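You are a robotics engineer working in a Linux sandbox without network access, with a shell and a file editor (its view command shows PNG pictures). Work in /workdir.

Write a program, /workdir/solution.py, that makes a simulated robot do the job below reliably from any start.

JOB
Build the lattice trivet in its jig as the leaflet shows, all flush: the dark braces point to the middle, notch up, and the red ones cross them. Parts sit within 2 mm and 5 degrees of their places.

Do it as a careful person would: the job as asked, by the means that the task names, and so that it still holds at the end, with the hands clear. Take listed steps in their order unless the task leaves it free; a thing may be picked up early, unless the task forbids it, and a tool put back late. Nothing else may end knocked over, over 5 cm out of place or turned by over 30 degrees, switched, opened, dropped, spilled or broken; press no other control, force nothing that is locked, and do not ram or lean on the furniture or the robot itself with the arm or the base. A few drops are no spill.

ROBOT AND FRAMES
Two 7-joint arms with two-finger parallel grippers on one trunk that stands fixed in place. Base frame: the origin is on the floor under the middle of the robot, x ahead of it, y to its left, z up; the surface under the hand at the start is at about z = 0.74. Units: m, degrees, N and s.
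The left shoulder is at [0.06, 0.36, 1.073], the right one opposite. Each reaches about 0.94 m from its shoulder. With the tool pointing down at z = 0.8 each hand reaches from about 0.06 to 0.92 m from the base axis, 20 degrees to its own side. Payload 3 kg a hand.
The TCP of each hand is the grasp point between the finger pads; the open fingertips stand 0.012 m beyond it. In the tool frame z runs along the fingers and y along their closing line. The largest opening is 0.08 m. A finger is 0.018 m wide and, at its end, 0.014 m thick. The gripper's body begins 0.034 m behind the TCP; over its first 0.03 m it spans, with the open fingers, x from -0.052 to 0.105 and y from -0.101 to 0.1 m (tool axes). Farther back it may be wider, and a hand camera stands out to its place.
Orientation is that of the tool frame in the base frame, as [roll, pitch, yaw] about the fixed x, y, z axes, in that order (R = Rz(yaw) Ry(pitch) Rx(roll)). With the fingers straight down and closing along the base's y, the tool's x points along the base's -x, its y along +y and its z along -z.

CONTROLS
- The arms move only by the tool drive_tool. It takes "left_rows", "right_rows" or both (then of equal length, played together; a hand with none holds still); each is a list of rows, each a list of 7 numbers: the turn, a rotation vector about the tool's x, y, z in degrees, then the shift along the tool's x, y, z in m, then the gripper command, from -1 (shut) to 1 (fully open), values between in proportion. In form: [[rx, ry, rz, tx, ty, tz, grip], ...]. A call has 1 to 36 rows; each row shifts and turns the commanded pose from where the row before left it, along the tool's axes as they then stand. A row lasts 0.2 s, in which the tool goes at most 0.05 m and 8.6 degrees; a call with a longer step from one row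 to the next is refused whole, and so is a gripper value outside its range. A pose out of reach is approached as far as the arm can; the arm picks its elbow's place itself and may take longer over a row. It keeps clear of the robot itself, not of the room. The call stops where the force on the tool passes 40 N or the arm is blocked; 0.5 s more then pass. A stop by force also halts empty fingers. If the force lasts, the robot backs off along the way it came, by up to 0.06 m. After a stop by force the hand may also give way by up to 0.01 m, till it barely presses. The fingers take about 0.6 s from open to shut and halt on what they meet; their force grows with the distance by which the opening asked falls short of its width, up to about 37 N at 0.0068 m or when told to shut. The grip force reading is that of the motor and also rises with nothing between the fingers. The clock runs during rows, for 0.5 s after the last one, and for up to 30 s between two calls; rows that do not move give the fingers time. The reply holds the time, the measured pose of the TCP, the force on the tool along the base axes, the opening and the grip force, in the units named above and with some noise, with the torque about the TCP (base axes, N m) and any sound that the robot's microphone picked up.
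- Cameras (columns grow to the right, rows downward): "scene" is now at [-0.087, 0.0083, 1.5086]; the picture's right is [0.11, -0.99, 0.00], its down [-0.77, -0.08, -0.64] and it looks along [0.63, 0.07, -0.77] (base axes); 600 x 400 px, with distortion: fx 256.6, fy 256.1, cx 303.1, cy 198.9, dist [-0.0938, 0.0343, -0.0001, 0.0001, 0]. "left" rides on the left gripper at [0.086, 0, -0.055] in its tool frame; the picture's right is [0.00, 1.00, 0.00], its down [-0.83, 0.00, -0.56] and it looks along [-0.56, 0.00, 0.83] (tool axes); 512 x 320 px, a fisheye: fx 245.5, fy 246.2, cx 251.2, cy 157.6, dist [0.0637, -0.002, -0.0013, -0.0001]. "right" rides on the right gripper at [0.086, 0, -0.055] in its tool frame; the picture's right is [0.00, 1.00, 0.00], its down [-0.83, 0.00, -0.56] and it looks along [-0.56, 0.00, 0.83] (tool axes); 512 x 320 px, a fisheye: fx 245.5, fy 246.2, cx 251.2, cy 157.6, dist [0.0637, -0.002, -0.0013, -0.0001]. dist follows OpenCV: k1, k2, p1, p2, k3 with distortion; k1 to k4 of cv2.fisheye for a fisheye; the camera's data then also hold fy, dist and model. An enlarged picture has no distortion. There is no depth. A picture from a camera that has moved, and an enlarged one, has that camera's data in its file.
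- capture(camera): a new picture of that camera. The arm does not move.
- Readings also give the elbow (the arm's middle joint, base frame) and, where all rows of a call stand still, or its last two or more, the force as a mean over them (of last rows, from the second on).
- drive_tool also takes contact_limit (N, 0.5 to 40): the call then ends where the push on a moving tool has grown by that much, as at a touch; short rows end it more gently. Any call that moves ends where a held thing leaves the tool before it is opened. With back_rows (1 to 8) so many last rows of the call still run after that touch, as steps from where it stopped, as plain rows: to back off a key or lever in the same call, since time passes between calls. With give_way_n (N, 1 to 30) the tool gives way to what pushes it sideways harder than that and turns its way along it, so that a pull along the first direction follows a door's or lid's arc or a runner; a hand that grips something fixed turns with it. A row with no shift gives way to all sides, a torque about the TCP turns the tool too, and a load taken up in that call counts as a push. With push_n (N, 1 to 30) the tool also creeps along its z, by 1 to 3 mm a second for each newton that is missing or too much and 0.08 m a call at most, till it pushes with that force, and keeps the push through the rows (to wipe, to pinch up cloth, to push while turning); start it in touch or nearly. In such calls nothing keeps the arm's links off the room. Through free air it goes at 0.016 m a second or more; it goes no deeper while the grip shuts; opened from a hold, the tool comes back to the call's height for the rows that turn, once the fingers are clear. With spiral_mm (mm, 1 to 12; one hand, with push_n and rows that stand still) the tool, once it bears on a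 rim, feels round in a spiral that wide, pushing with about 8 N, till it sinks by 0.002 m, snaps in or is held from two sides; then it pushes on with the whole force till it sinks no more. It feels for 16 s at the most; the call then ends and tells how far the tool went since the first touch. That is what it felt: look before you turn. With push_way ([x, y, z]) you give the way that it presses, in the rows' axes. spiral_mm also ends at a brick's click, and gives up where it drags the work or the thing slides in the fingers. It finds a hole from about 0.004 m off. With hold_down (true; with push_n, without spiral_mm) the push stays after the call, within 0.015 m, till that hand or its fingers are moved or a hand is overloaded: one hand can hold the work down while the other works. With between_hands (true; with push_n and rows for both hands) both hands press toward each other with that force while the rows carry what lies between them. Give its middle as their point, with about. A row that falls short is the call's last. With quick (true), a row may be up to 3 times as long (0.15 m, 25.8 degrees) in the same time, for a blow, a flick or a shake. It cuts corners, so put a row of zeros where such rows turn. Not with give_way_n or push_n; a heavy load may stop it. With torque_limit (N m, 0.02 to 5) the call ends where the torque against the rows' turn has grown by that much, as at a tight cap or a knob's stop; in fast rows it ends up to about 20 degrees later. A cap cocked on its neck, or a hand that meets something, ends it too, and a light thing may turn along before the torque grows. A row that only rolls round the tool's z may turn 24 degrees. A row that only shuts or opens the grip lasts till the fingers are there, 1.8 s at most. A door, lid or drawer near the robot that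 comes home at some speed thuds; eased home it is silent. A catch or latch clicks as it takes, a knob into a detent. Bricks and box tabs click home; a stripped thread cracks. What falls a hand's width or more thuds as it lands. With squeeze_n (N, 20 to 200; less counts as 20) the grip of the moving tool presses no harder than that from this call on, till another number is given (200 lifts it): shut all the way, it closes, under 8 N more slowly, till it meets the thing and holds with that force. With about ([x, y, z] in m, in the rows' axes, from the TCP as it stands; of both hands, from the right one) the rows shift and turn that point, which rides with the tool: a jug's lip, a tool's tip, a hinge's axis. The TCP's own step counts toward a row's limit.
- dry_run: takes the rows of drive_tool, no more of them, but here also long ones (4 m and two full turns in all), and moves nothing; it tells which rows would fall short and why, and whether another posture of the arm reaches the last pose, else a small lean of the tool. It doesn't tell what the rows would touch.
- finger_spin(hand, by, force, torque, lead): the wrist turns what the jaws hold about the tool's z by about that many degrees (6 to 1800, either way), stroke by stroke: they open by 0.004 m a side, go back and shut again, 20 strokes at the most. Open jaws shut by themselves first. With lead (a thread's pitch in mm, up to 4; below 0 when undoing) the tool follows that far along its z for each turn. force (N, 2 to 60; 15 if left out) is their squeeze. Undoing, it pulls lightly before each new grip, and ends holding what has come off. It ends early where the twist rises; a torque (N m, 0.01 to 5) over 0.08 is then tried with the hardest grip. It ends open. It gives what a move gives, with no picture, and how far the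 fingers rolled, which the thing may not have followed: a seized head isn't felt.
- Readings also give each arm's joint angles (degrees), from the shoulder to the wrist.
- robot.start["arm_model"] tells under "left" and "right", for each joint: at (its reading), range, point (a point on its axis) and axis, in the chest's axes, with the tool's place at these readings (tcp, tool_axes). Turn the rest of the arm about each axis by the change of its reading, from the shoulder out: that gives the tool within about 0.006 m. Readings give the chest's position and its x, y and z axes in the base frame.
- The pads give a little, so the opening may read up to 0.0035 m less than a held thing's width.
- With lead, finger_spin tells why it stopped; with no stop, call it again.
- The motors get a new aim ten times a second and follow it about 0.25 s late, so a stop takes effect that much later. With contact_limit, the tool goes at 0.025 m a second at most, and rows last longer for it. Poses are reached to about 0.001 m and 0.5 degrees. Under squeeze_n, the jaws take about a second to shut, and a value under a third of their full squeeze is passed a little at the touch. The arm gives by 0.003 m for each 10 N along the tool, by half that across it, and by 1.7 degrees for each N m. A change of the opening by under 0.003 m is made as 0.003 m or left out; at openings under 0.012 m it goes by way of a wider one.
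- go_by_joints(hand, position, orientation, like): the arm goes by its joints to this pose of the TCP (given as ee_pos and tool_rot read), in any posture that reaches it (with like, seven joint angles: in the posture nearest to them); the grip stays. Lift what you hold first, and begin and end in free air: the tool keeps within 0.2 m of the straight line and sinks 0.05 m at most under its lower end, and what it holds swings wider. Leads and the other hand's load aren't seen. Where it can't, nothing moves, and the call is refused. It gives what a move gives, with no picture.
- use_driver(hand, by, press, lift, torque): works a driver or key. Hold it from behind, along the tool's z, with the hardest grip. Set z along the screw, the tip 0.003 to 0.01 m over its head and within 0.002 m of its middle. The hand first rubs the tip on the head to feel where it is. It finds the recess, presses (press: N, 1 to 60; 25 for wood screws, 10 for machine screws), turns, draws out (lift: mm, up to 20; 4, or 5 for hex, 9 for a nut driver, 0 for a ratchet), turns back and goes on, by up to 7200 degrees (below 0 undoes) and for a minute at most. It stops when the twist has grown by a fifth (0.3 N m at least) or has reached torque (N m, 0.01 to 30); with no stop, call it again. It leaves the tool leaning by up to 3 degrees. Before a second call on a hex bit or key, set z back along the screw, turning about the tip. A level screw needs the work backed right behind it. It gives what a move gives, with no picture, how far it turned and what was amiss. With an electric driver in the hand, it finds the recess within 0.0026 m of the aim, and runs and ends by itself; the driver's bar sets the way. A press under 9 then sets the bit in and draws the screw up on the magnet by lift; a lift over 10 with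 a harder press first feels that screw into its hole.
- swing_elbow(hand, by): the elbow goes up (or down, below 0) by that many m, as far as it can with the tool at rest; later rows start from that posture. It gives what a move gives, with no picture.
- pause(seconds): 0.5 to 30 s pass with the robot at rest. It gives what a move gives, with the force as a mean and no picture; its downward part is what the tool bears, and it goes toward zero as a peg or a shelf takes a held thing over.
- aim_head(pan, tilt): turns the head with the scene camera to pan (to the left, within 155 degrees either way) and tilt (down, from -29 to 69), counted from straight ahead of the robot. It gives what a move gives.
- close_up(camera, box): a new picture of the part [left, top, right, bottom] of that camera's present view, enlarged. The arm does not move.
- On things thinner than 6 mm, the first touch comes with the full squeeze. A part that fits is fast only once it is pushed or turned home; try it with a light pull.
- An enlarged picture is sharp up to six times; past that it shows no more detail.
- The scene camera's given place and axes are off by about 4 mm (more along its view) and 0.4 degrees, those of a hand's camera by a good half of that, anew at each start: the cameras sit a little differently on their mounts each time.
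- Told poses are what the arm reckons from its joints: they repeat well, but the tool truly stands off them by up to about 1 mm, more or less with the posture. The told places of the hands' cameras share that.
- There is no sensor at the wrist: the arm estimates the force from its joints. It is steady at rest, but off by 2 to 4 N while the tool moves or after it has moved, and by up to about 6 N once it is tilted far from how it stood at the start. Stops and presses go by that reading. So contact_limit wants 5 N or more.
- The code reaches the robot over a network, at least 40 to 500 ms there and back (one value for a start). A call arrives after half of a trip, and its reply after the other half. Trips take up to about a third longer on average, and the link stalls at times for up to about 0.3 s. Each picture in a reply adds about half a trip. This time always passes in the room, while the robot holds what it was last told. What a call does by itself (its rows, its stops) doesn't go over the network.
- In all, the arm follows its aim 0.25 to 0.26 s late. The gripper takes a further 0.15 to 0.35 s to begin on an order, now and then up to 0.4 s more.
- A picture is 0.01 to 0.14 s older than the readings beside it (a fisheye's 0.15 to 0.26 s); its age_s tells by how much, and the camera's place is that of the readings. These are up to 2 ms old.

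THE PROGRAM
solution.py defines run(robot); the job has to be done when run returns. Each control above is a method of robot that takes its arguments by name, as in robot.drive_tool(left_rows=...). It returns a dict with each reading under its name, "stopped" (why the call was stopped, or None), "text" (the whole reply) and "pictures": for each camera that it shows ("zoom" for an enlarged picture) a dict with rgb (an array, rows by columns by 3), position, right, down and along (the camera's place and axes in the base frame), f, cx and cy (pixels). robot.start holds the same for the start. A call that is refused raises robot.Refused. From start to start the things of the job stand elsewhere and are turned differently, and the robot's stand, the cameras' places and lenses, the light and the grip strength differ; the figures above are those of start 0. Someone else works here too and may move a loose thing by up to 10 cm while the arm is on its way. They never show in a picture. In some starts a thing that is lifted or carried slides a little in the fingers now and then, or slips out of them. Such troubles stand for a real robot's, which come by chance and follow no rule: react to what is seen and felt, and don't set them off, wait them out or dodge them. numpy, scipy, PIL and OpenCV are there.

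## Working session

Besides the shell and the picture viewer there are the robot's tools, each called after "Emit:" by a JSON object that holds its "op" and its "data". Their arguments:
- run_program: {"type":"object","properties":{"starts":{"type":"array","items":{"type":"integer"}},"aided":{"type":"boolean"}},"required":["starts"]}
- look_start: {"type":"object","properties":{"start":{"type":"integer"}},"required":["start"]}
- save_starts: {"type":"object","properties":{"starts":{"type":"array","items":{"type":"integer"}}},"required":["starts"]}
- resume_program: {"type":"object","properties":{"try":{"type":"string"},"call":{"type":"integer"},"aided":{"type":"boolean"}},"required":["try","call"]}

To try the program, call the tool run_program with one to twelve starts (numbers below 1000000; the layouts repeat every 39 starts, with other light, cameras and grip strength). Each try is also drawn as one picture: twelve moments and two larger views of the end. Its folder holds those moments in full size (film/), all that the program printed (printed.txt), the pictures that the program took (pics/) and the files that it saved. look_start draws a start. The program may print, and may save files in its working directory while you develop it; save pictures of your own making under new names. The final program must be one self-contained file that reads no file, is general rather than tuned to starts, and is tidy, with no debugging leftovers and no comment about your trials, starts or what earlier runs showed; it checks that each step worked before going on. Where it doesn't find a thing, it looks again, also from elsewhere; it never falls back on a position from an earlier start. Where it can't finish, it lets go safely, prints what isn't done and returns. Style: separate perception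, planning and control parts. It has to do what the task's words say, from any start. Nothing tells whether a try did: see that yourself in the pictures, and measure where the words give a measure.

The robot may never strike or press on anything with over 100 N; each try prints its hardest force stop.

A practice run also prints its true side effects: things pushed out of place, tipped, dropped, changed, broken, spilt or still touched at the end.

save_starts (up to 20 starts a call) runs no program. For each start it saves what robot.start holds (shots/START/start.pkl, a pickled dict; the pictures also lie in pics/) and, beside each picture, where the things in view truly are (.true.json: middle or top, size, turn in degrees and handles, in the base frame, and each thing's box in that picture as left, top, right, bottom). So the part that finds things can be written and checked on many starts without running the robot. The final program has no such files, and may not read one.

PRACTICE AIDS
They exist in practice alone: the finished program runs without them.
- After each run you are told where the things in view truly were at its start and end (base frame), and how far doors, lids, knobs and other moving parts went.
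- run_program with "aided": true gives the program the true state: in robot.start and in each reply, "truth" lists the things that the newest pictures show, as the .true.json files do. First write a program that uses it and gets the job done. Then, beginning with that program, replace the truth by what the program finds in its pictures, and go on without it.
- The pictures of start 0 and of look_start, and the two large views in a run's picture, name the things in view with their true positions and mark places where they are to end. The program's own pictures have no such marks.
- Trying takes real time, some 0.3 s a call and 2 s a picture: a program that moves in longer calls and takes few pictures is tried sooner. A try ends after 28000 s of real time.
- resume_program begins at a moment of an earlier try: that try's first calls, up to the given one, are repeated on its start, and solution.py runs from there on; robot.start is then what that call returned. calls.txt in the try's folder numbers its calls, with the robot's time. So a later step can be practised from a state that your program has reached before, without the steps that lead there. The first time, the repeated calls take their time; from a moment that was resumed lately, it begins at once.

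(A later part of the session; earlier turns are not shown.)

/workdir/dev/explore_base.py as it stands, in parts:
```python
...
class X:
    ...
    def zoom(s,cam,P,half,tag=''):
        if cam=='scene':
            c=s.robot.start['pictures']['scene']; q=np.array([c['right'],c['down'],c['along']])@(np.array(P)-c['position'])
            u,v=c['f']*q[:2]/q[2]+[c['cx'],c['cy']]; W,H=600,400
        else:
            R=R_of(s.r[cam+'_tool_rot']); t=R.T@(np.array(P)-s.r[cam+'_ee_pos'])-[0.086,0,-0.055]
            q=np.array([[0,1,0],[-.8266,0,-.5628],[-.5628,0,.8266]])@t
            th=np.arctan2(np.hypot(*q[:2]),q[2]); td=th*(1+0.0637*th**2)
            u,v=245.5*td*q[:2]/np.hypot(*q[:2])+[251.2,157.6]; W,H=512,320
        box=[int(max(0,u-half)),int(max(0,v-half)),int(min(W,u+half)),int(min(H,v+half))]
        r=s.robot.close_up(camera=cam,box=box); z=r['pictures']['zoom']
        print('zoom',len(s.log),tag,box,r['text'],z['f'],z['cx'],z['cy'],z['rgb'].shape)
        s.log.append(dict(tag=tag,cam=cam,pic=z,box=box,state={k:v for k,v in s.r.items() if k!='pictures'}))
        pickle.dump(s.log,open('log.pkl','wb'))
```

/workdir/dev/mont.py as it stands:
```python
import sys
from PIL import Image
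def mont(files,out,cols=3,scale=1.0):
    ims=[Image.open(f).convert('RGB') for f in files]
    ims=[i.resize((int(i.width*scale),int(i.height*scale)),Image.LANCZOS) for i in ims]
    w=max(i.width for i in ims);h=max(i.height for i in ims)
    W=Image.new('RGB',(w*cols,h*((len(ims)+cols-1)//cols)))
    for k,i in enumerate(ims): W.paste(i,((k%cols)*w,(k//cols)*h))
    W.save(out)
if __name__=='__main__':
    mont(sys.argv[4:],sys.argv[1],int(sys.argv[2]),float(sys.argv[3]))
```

```bash
cd /workdir; cat > dev/eng0.py <<'EOF'
import numpy as np, cv2
from scipy.spatial import ConvexHull
from scipy.spatial.transform import Rotation as Rot
MM=1e-3
def pose(p=(0,0,0),yaw=0,R=None):
    T=np.eye(4); T[:3,3]=p; T[:3,:3]=Rot.from_euler('z',yaw,degrees=True).as_matrix() if R is None else R; return T
def twist(v):
    T=np.eye(4); T[:3,3]=v[:3]; T[:3,:3]=Rot.from_rotvec(v[3:]).as_matrix(); return T
def app(T,P): return P@T[:3,:3].T+T[:3,3]
inv=np.linalg.inv
def extrude(profile,axis,lo,hi):
    pr=np.array(profile,float)
    a=np.insert(pr,axis,lo,axis=1); b=np.insert(pr,axis,hi,axis=1); return a,b
def prism_edges(profile,axis,lo,hi):
    a,b=extrude(profile,axis,lo,hi)
    return [*zip(a,np.roll(a,-1,0)),*zip(b,np.roll(b,-1,0)),*zip(a,b)]
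def box(x0,x1,y0,y1,z0,z1): return np.array([[x,y,z] for x in(x0,x1) for y in(y0,y1) for z in(z0,z1)])
def box_edges(x0,x1,y0,y1,z0,z1): return prism_edges([(x0,y0),(x1,y0),(x1,y1),(x0,y1)],2,z0,z1)
class Solid:
    def __init__(s,pieces,edges,fast=False):
        s.edges=np.array(edges,float)*MM
        if fast: return
        s.mat=[m for m,_ in pieces]
        eq=[np.unique(np.round(ConvexHull(np.array(p)*MM).equations,7),axis=0) for _,p in pieces]
        k=max(map(len,eq)); s.planes=np.array([np.vstack([e]+[e[:1]]*(k-len(e))) for e in eq])
def bar(d,fast=False):
    L,W,H,P,N,C,D=[d[k] for k in 'L W H P N C D'.split()]
    h=H/2; prof=[(-L/2,-h),(-L/2,h)]; 
    for c in np.array([-1.5,-.5,.5,1.5])*P:
        prof+=[(c-N/2-C,h),(c-N/2,h-d['C2']),(c-N/2,h-D),(c+N/2,h-D),(c+N/2,h-d['C2']),(c+N/2+C,h)]
    prof+=[(L/2,h),(L/2,-h)]
    pcs=[('pale',box(-L/2,L/2,-W/2,W/2,-h,h-D))]
    top=prof[:]; 
    for part in (top[0:5],top[5:11],top[11:17],top[17:23],top[23:]):
        pcs.append(('pale',np.vstack(extrude(part,1,-W/2,W/2))))
    return Solid(pcs,prism_edges(prof,1,-W/2,W/2),fast)
def jig(d,fast=False):
    P,S,I,E,O,RL,RH,BX,BY,BH=[d[k] for k in 'P S I E O RL RH BX BY BH'.split()]
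    pcs=[('blue',box(-BX,BX,-BY,BY,-BH,0))]; ed=box_edges(-BX,BX,-BY,BY,-BH,0)
    for s in(1,-1):
        prof=[(-RL,O),(-RL,I)]
        for c in np.array([-1.5,-.5,.5,1.5])*P: prof+=[(c-S/2,I),(c-S/2,E),(c+S/2,E),(c+S/2,I)]
        prof+=[(RL,I),(RL,O)]
        ed+=prism_edges([(x,s*y) for x,y in prof],2,0,RH)
        pcs.append(('rail',box(-RL,RL,s*E,s*O,0,RH)))
        xs=[p[0] for p in prof if p[1]==I]
        for a,b in zip(xs[::2],xs[1::2]): pcs.append(('rail',box(a,b,s*I,s*E,0,RH)))
    return Solid(pcs,ed,fast)
def brace(d,fast=False):
    T,W,H,N,C,D,SH,TT,TZ=[d[k] for k in 'T W H N C D SH TT TZ'.split()]
    h=H/2;w=W/2; ed=[]; pcs=[('dark',box(-N,N,-w,w,-h,h-D))]
    for s in (1,-1):
        S2=d['S2']
        side=[(s*N/2,h-D),(s*N/2,h-d['C2']),(s*(N/2+C),h),(s*S2,h),(s*SH,h-TZ),(s*SH,TZ-h),(s*S2,-h),(0,-h)]
        a,b=extrude(side,1,-w,w)
        tip=np.array([(s*TT,0,h),(s*T,0,h-TZ),(s*T,0,TZ-h),(s*TT,0,-h)])
        pcs.append(('dark',np.vstack([a[:-1],b[:-1],tip,box(s*N/2,s*N,-w,w,-h,0)])))
        for q in(a,b):
            ed+=[*zip(q[:-1],q[1:]),(q[0],q[0]*[0,1,1]),(q[3],tip[0]),(q[6],tip[3]),(q[4],tip[1]),(q[5],tip[2])]
        ed+=[*zip(a[:3],b[:3]),*zip(tip[:-1],tip[1:])]
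    return Solid(pcs,ed,fast)
def trace(bodies,o,D):
    n=len(D); depth=np.full(n,np.inf); face=np.full(n,-1)
    for bi,(s,T) in enumerate(bodies):
        oo=app(inv(T),o); dd=D@T[:3,:3]
        den=np.einsum('nk,pqk->npq',dd,s.planes[...,:3]); num=-(s.planes[...,:3]@oo+s.planes[...,3])
        with np.errstate(all='ignore'): t=num/den
        tin=np.where(den<0,t,-np.inf); k=tin.argmax(2); tin=tin.max(2); tout=np.where(den>0,t,np.inf).min(2)
        tin=np.where((tin<tout)&(tin>0),tin,np.inf); p=tin.argmin(1); i=np.arange(n); t=tin[i,p]
        pl=s.planes[p,k[i,p]]; fid=np.abs(np.round(pl@[131,517,911,77777])).astype(int)+bi*1000003+np.round(pl[:,:3]@[1,2,4]+8).astype(int)*50021
        m=t<depth; depth[m]=t[m]; face[m]=fid[m]
    return depth,face
class View:
    def __init__(s,pic):
        s.rgb=pic['rgb']; s.f=pic['f']; s.c=np.array([pic['cx'],pic['cy']])
        R=np.array([pic['right'],pic['down'],pic['along']]).T; R=Rot.from_matrix(R).as_matrix()
        s.T=pose(pic['position'],R=R); s.img=s.rgb.astype(np.float32)
    def proj(s,P,T=None):
        q=app(inv(s.T if T is None else T),P); return s.f*q[...,:2]/q[...,2:]+s.c
    def rays(s,uv,T): return np.c_[(uv-s.c)/s.f,np.ones(len(uv))]@T[:3,:3].T
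def samples(v,Tc,bodies,bi,step=5,clean=3):
    s,T=bodies[bi]; E=app(T,s.edges); z=app(inv(Tc),E)[...,2]; uv=v.proj(E,Tc)
    ln=np.linalg.norm(uv[:,1]-uv[:,0],axis=1); cnt=np.where(z.min(1)>0.01,np.minimum(ln/step,600),0).astype(int)
    e=np.repeat(np.arange(len(E)),cnt); fr=np.concatenate([(np.arange(c)+.5)/c for c in cnt if c])
    P=E[e,0]+fr[:,None]*(E[e,1]-E[e,0]); p=v.proj(P,Tc); t=(uv[e,1]-uv[e,0])/ln[e,None]; n=t[:,::-1]*[1,-1]
    h,w=v.rgb.shape[:2]; ok=(p>6).all(1)&(p[:,0]<w-6)&(p[:,1]<h-6)
    e,fr,P,p,n=e[ok],fr[ok],P[ok],p[ok],n[ok]
    zz=app(inv(Tc),P)[:,2]; d,_=trace(bodies,Tc[:3,3],v.rays(p,Tc)); ok=d>zz-0.0002
    f=[trace(bodies,Tc[:3,3],v.rays(p+n*o,Tc))[1] for o in(-clean,-.7,.7,clean)]
    ok&=(f[0]==f[1])&(f[2]==f[3])&(f[1]!=f[2])
    sil=(f[1]<0)|(f[2]<0)
    return e[ok],fr[ok],p[ok],n[ok],sil[ok]
def find(v,p,n,rng,sig=1.0):
    o=np.arange(-rng-4,rng+4.01,.5); t=n[:,::-1]*[1,-1]; prof=0
    for k in(-1.5,0,1.5):
        q=(p[:,None]+n[:,None]*o[None,:,None]+t[:,None]*k).astype(np.float32)
        prof=prof+cv2.remap(v.img,q[...,0],q[...,1],cv2.INTER_LINEAR,borderMode=cv2.BORDER_REPLICATE)/3
    from scipy.ndimage import gaussian_filter1d
    g=np.linalg.norm(gaussian_filter1d(prof,sig*2,axis=1,order=1),axis=2)[:,7:-7]*2; o=o[7:-7]
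    pk=(g[:,1:-1]>=g[:,:-2])&(g[:,1:-1]>g[:,2:])
    sc=np.where(pk,np.minimum(g[:,1:-1],8)*np.exp(-.5*(o[1:-1]/rng/0.8)**2),0); k=sc.argmax(1)+1; i=np.arange(len(p))
    a,b,c=g[i,k-1],g[i,k],g[i,k+1]; sub=.5*(a-c)/np.minimum(a-2*b+c,-1e-6)
    return o[k]+.5*np.clip(sub,-1,1),np.where(sc.max(1)>0,b,0)
EOF
cat > dev/meas.py <<'EOF'
import sys,pickle,json; sys.path.insert(0,'/workdir/dev')
from eng0 import *
from scipy.optimize import least_squares
from PIL import Image
log=pickle.load(open('/workdir/runs/004_start1/log.pkl','rb'))
def load(f):
    d=json.load(open(f+'.json')); d['rgb']=np.array(Image.open(f+'.png').convert('RGB')); return d
def run(make,dims,free,views,T0,out,sched=(14,10,7,5,3,2,2,2),prior={}):
    x=np.r_[[dims[k] for k in free],np.zeros(6),np.zeros(6),np.zeros(6*len(views))]; nf=len(free)
    S=np.array([MM]*3+[np.pi/180]*3)
    def unpack(x):
        d=dict(dims); d.update(zip(free,x[:nf])); T=T0@twist(x[nf:nf+6]*S); M=twist(x[nf+6:nf+12]*S)
        return d,T,[v.T@M@twist(x[nf+12+6*i:nf+18+6*i]*S) for i,v in enumerate(views)]
    for it,rng in enumerate(sched):
        d,T,Tc=unpack(x); s=make(d); obs=[]
        for v,C in zip(views,Tc):
            e,fr,p,n,sil=samples(v,C,[(s,T)],0); r=rng*max(1,v.f/600) if rng>3 else rng
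            o,g=find(v,p,n,r); ok=g>(2.0 if rng>3 else 1.5)
            if rng>5: ok&=sil|(make is jig)
            obs.append((e[ok],fr[ok],p[ok]+n[ok]*o[ok,None],n[ok]))
        def res(x):
            d,T,Tc=unpack(x); E=app(T,make(d,True).edges); r=[]
            for v,C,(e,fr,q,n) in zip(views,Tc,obs):
                P=E[e,0]+fr[:,None]*(E[e,1]-E[e,0]); rr=((v.proj(P,C)-q)*n).sum(1); c=max(rng/4,.5); r.append(np.sign(rr)*c*np.sqrt(np.log1p((rr/c)**2))/c)
            pr=[(x[:nf]-[dims[k] for k in free])/np.array([prior.get(k,1.0) for k in free])*(1 if rng<8 else 20),x[nf:nf+6]/[5,5,1,.01,.01,5],x[nf+6:nf+12]/[2,2,2,.2,.2,.2],x[nf+12:]/np.tile([.1,.1,.1,.02,.02,.02],len(views))]
            return np.concatenate(r+pr)
        x=least_squares(res,x,max_nfev=12).x
    d,T,Tc=unpack(x); print({k:round(d[k],2) for k in d}); print('pose',x[nf:nf+6].round(2),'mount',x[nf+6:nf+12].round(2)); print(x[nf+12:].reshape(-1,6).round(2))
    ims=[]
    for v,C,ob in zip(views,Tc,obs):
        im=cv2.resize(v.rgb,None,fx=1.25,fy=1.25); e,fr,p,n,sil=samples(v,C,[(make(d),T)],0,step=3,clean=1)
        for q in p: cv2.circle(im,tuple((((q+.5)*1.25-.5)*16).astype(int)),6,(0,255,0),-1,cv2.LINE_AA,4)
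        ims.append(im)
    while len(ims)%3: ims.append(ims[0]*0)
    Image.fromarray(np.vstack([np.hstack(ims[i:i+3]) for i in range(0,len(ims),3)])).save(out)
if __name__=='__main__':
  w=sys.argv[1]
  if w=='bar':
    run(bar,dict(L=226,W=8,H=17,P=63,N=8.6,C=1,C2=1,D=8.6),'W H P N C C2 D L'.split(),[View(log[i]['pic']) for i in range(5)],pose([.501,-.27,.7485],-90),'/tmp/a.png',prior=dict(L=.03))
  if w=='jig':
    r='/workdir/runs/003_start1/pics/'
    run(jig,dict(P=63,S=9.5,I=103,E=114,O=130,RL=121,RH=7,BX=125,BY=132,BH=12),'P S I E O RL RH BX BY BH'.split(),[View(load(r+n)) for n in('004_zoom','009_zoom','018_zoom')]+[View(log[i]['pic']) for i in (9,10,11,12)],pose([.672,.022,.752],0),'/tmp/a.png',sched=(25,18,14,10,7,7,5,5,3,2,2,2),prior=dict(P=.3,I=3,E=3,O=3,RL=3,BX=3,BY=3))
  if w=='brace':
    run(brace,dict(T=37.5,W=7,H=17,N=7.6,C=1,C2=1,D=8.6,SH=34,S2=32.5,TT=35.5,TZ=3),'T W H N C C2 D SH S2 TT TZ'.split(),[View(log[i]['pic']) for i in range(5,9)],pose([.761,-.283,.7485],62),'/tmp/a.png')
EOF
time python3 dev/meas.py bar; cp /tmp/a.png /tmp/bar.png; python3 dev/meas.py brace; cp /tmp/a.png /tmp/brace.png; python3 dev/meas.py jig
```

```text
{'L': np.float64(225.99), 'W': np.float64(8.09), 'H': np.float64(16.73), 'P': np.float64(62.54), 'N': np.float64(8.45), 'C': np.float64(1.02), 'C2': np.float64(1.56), 'D': np.float64(8.67)}
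pose [-1.35  0.05  0.26 -0.    0.   -0.01] mount [-0.87  0.07  1.28 -0.14  0.16 -0.2 ]
[[ 0.07  0.28 -0.25 -0.03  0.01  0.01]
 [ 0.04 -0.19  0.15  0.06  0.   -0.  ]
 [-0.11  0.03 -0.08 -0.05 -0.01 -0.  ]
 [ 0.02 -0.08  0.05 -0.   -0.01  0.01]
 [-0.02 -0.04  0.13  0.01  0.   -0.01]]
{'T': np.float64(37.78), 'W': np.float64(6.99), 'H': np.float64(16.79), 'N': np.float64(7.39), 'C': np.float64(1.02), 'C2': np.float64(1.6), 'D': np.float64(8.63), 'SH': np.float64(34.0), 'S2': np.float64(34.12), 'TT': np.float64(36.78), 'TZ': np.float64(1.4)}
pose [1.14 0.72 0.43 0.   0.   0.12] mount [-0.5  -0.58  1.66 -0.34  0.11 -0.02]
[[ 0.04  0.02  0.05  0.01 -0.    0.02]
 [-0.06 -0.04 -0.03 -0.03  0.   -0.03]
 [ 0.02 -0.01  0.02  0.02  0.    0.  ]
 [ 0.    0.02 -0.04 -0.   -0.    0.01]]
{'P': np.float64(61.95), 'S': np.float64(8.21), 'I': np.float64(100.99), 'E': np.float64(112.68), 'O': np.float64(131.23), 'RL': np.float64(120.0), 'RH': np.float64(3.41), 'BX': np.float64(123.73), 'BY': np.float64(131.41), 'BH': np.float64(10.42)}
pose [ 4.250e+00  1.189e+01 -8.000e-02 -1.000e-02 -1.000e-02  1.400e-01] mount [-2.27  0.79  3.11 -0.24  0.06 -0.2 ]
[[-0.18 -0.   -0.22 -0.02 -0.05 -0.  ]
 [-0.25  0.08 -0.03 -0.01 -0.06 -0.  ]
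 [ 0.07 -0.46  0.08  0.05  0.02 -0.03]
 [ 0.12 -0.11  0.14  0.03  0.03 -0.02]
 [-0.02  0.15  0.01 -0.02 -0.    0.  ]
 [-0.03 -0.   -0.09 -0.03  0.01  0.04]
 [ 0.29  0.35  0.12 -0.    0.05  0.01]]
real	0m4.549s
user	0m6.954s
sys	0m0.184s
```

```bash
cd /workdir; python3 dev/mont.py /tmp/b.png 1 0.8 /tmp/brace.png
```

```text
(no output)
```

View /tmp/a.png

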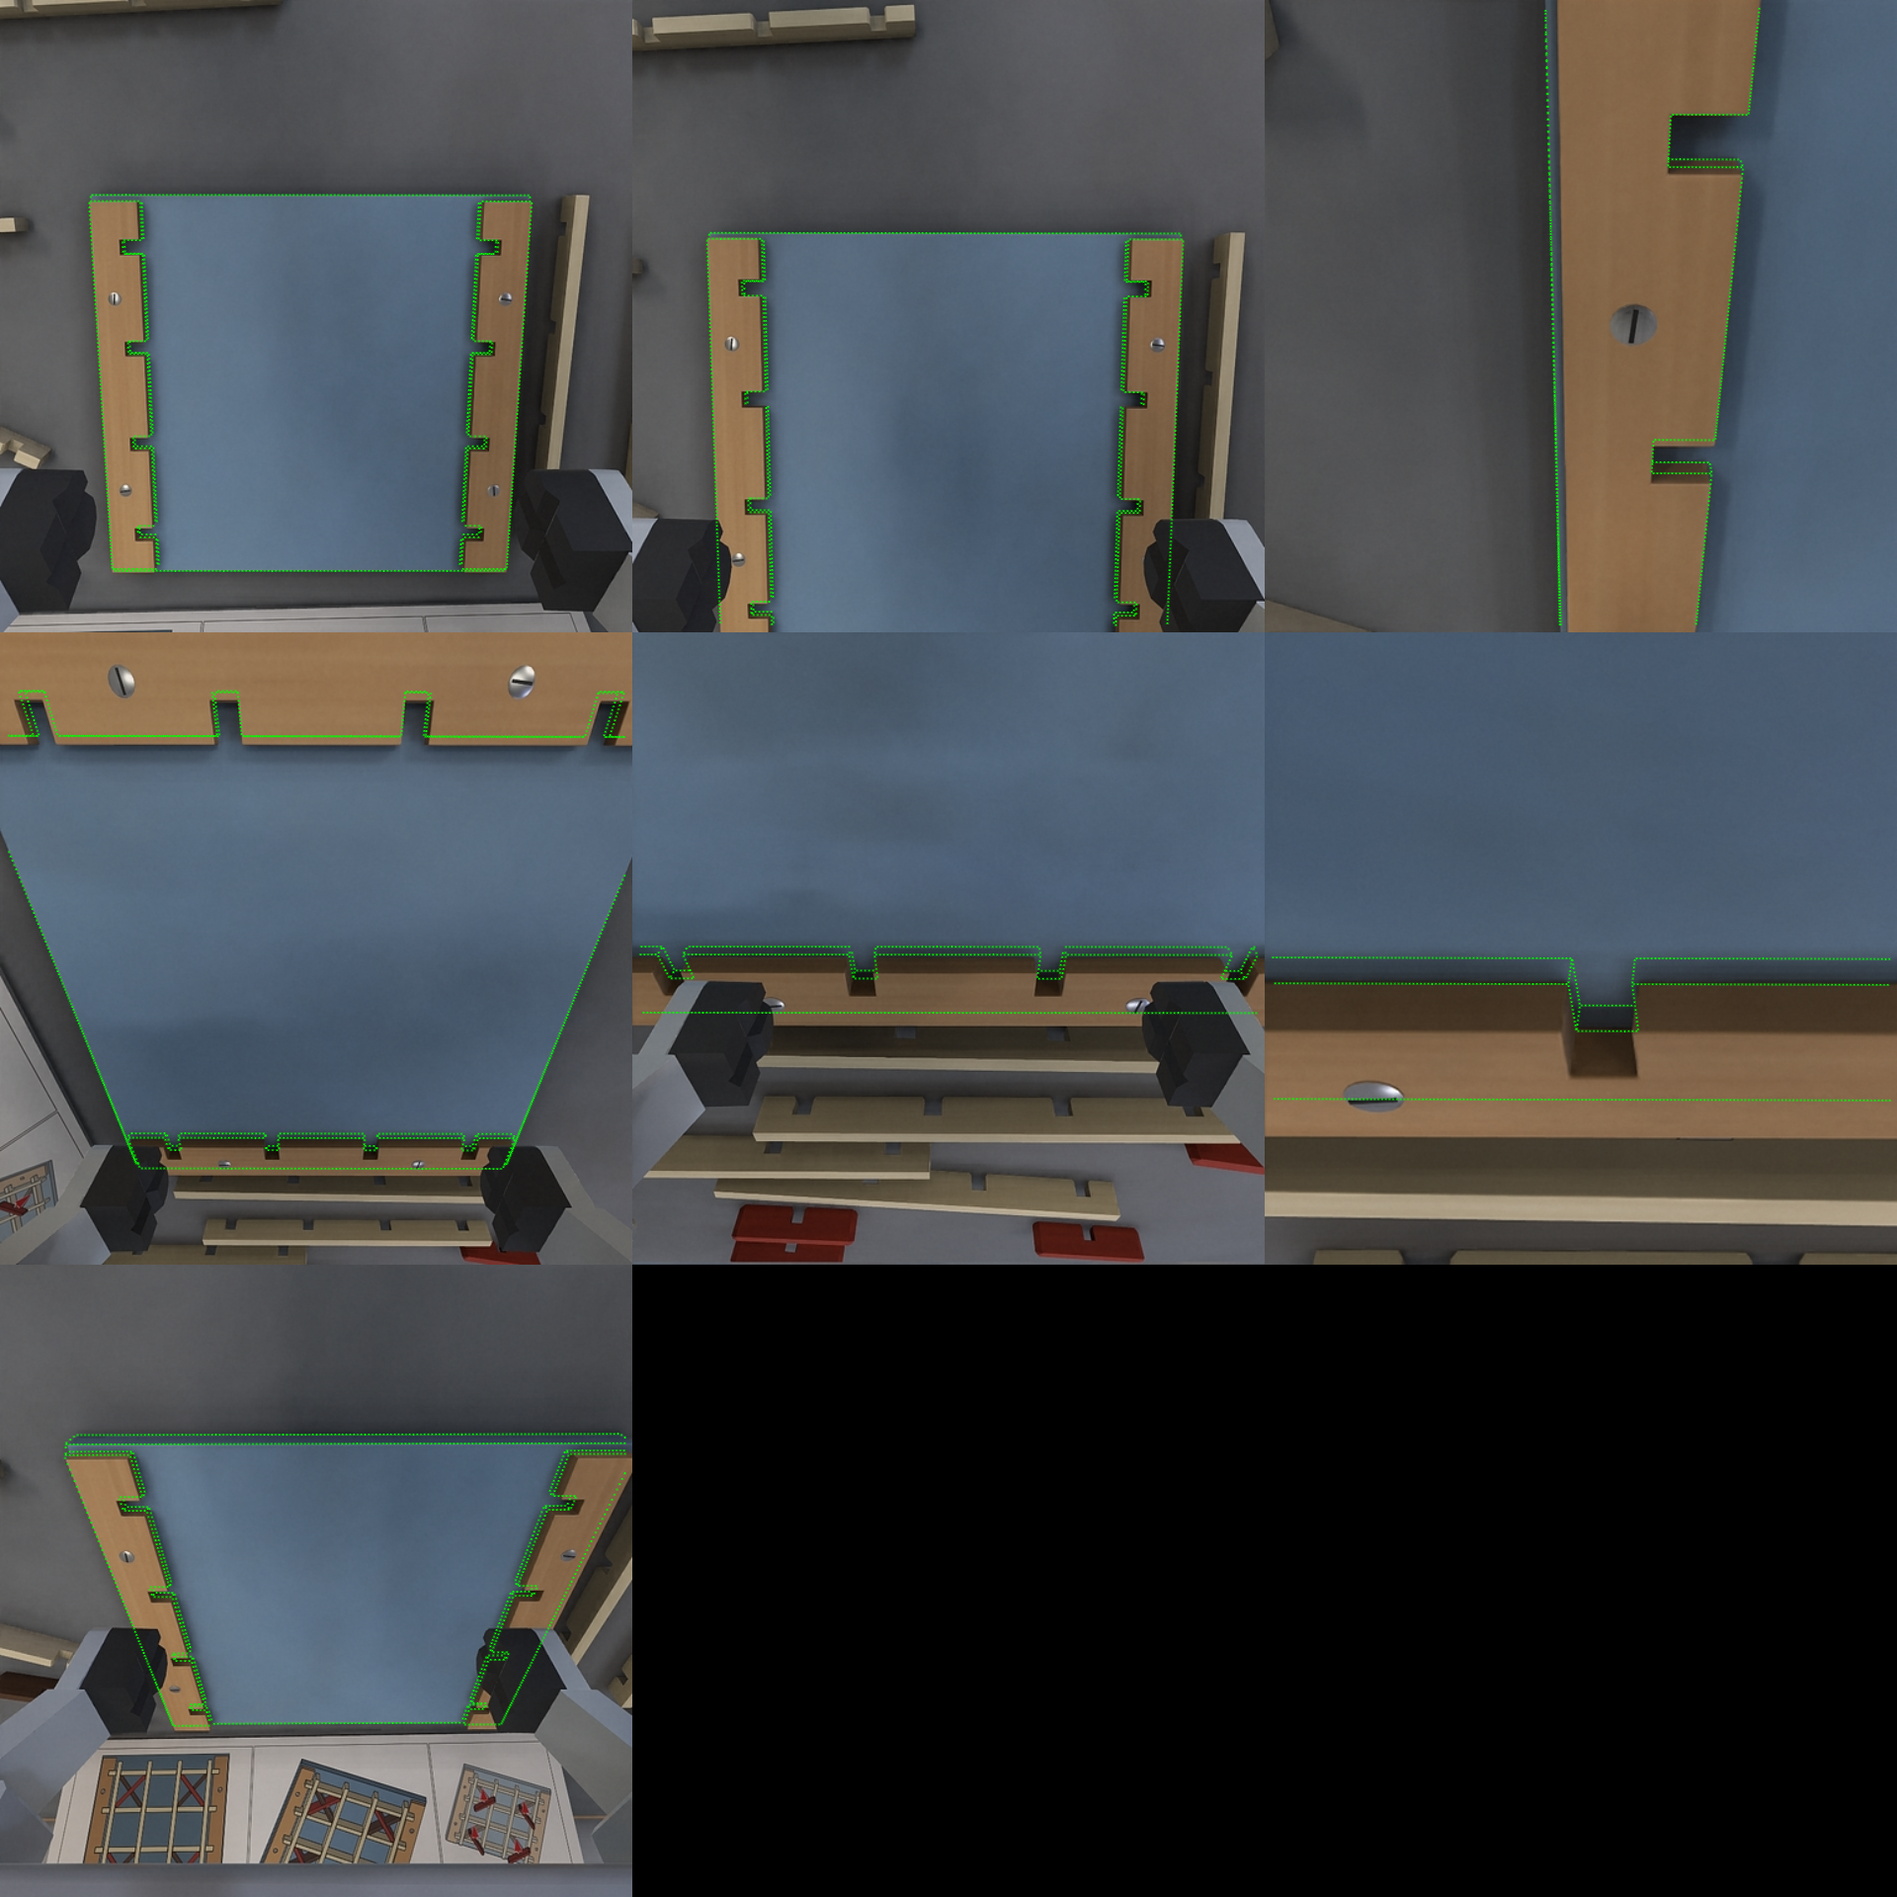

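View /tmp/b.png

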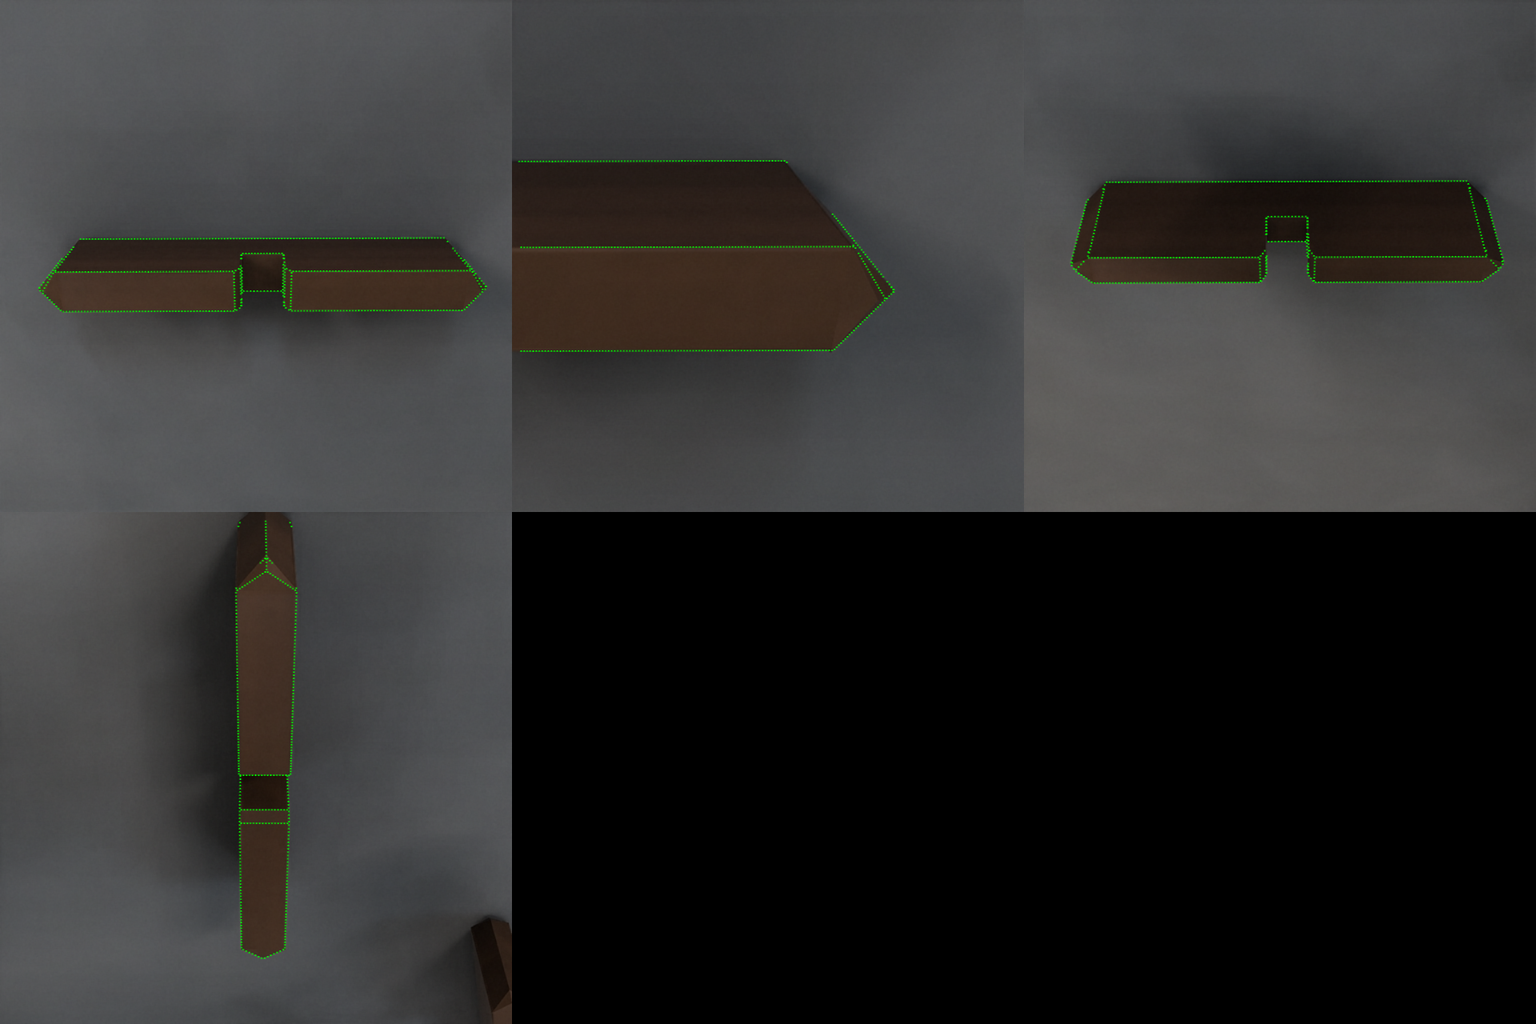

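```bash
cd /workdir; cat > /tmp/m2.py <<'EOF'
import sys; sys.path.insert(0,'/workdir/dev')
from meas import *
r='/workdir/runs/003_start1/pics/'
V=[View(load(r+n)) for n in('004_zoom','009_zoom','018_zoom')]+[View(log[i]['pic']) for i in (9,10,11,12,13,15)]
for v in V: v.T=v.T@twist(np.array([-.9e-3,0,1.3e-3,*np.radians([-.14,.16,-.2])]))
import eng0
def jig2(d,fast=False): return jig(d,fast)
run(jig,dict(P=62.5,S=9.0,I=103,E=114,O=130,RL=121,RH=8,BX=124,BY=132,BH=12),'P S I E O RL RH BX BY BH'.split(),V[:7],pose([.676,.036,.752],0),'/tmp/a.png',sched=(7,7,7,7,5,5,5,3,3,2,2,2),prior=dict(P=.01,I=3,E=3,O=3,RL=3,BX=3,BY=3))
run(brace,dict(T=37.6,W=7,H=17,N=7.4,C=1,C2=1.5,D=8.6,SH=34.1,S2=34.1,TT=36,TZ=2.5),'T W N C C2 D SH S2 TT TZ'.split(),[View(log[i]['pic']) for i in range(5,9)],pose([.761,-.283,.7485],62)@pose([.00114,.00072,.00043],.12),'/tmp/brace.png',sched=(14,10,10,10,3,3,2,2))
EOF
python3 /tmp/m2.py; python3 dev/mont.py /tmp/b.png 1 0.8 /tmp/a.png; python3 -c "
from PIL import Image
import pickle,numpy as np
log=pickle.load(open('/workdir/runs/004_start1/log.pkl','rb'))
a=log[8]['pic']['rgb'][0:130,200:330];b=log[7]['pic']['rgb'][170:300,390:512];c=log[6]['pic']['rgb'][230:360,280:410]
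Image.fromarray(np.clip(np.hstack([a,b,c])*2.4,0,255).astype('uint8')).resize((382*4,520),Image.BICUBIC).save('/tmp/c.png')"
```

```text
{'P': np.float64(62.48), 'S': np.float64(9.24), 'I': np.float64(102.53), 'E': np.float64(114.12), 'O': np.float64(130.59), 'RL': np.float64(120.3), 'RH': np.float64(6.84), 'BX': np.float64(124.37), 'BY': np.float64(132.64), 'BH': np.float64(10.64)}
pose [-0.76 -0.08 -0.25  0.02  0.01  0.12] mount [-0.25 -0.17  0.16 -0.02 -0.05  0.01]
[[ 0.05  0.04 -0.38 -0.04  0.01  0.  ]
 [ 0.03  0.15 -0.17 -0.04  0.    0.  ]
 [-0.21 -0.17 -0.09  0.01 -0.02 -0.01]
 [-0.06 -0.01  0.15  0.03 -0.   -0.01]
 [ 0.26  0.02  0.22  0.01  0.03 -0.01]
 [-0.07 -0.17  0.1   0.06 -0.02 -0.  ]
 [-0.    0.14  0.18 -0.03 -0.    0.02]]
{'T': np.float64(38.02), 'W': np.float64(7.02), 'H': 17, 'N': np.float64(7.44), 'C': np.float64(1.01), 'C2': np.float64(1.61), 'D': np.float64(8.73), 'SH': np.float64(34.26), 'S2': np.float64(34.31), 'TT': np.float64(36.54), 'TZ': np.float64(1.35)}
pose [-0.1  -0.08  0.18  0.   -0.   -0.01] mount [-0.53 -0.12  0.83 -0.2   0.07 -0.03]
[[ 0.04  0.16  0.09  0.   -0.    0.02]
 [-0.05  0.09  0.05 -0.05 -0.   -0.03]
 [ 0.01 -0.16 -0.26  0.04  0.    0.01]
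 [-0.   -0.08  0.12  0.01 -0.   -0.  ]]
```

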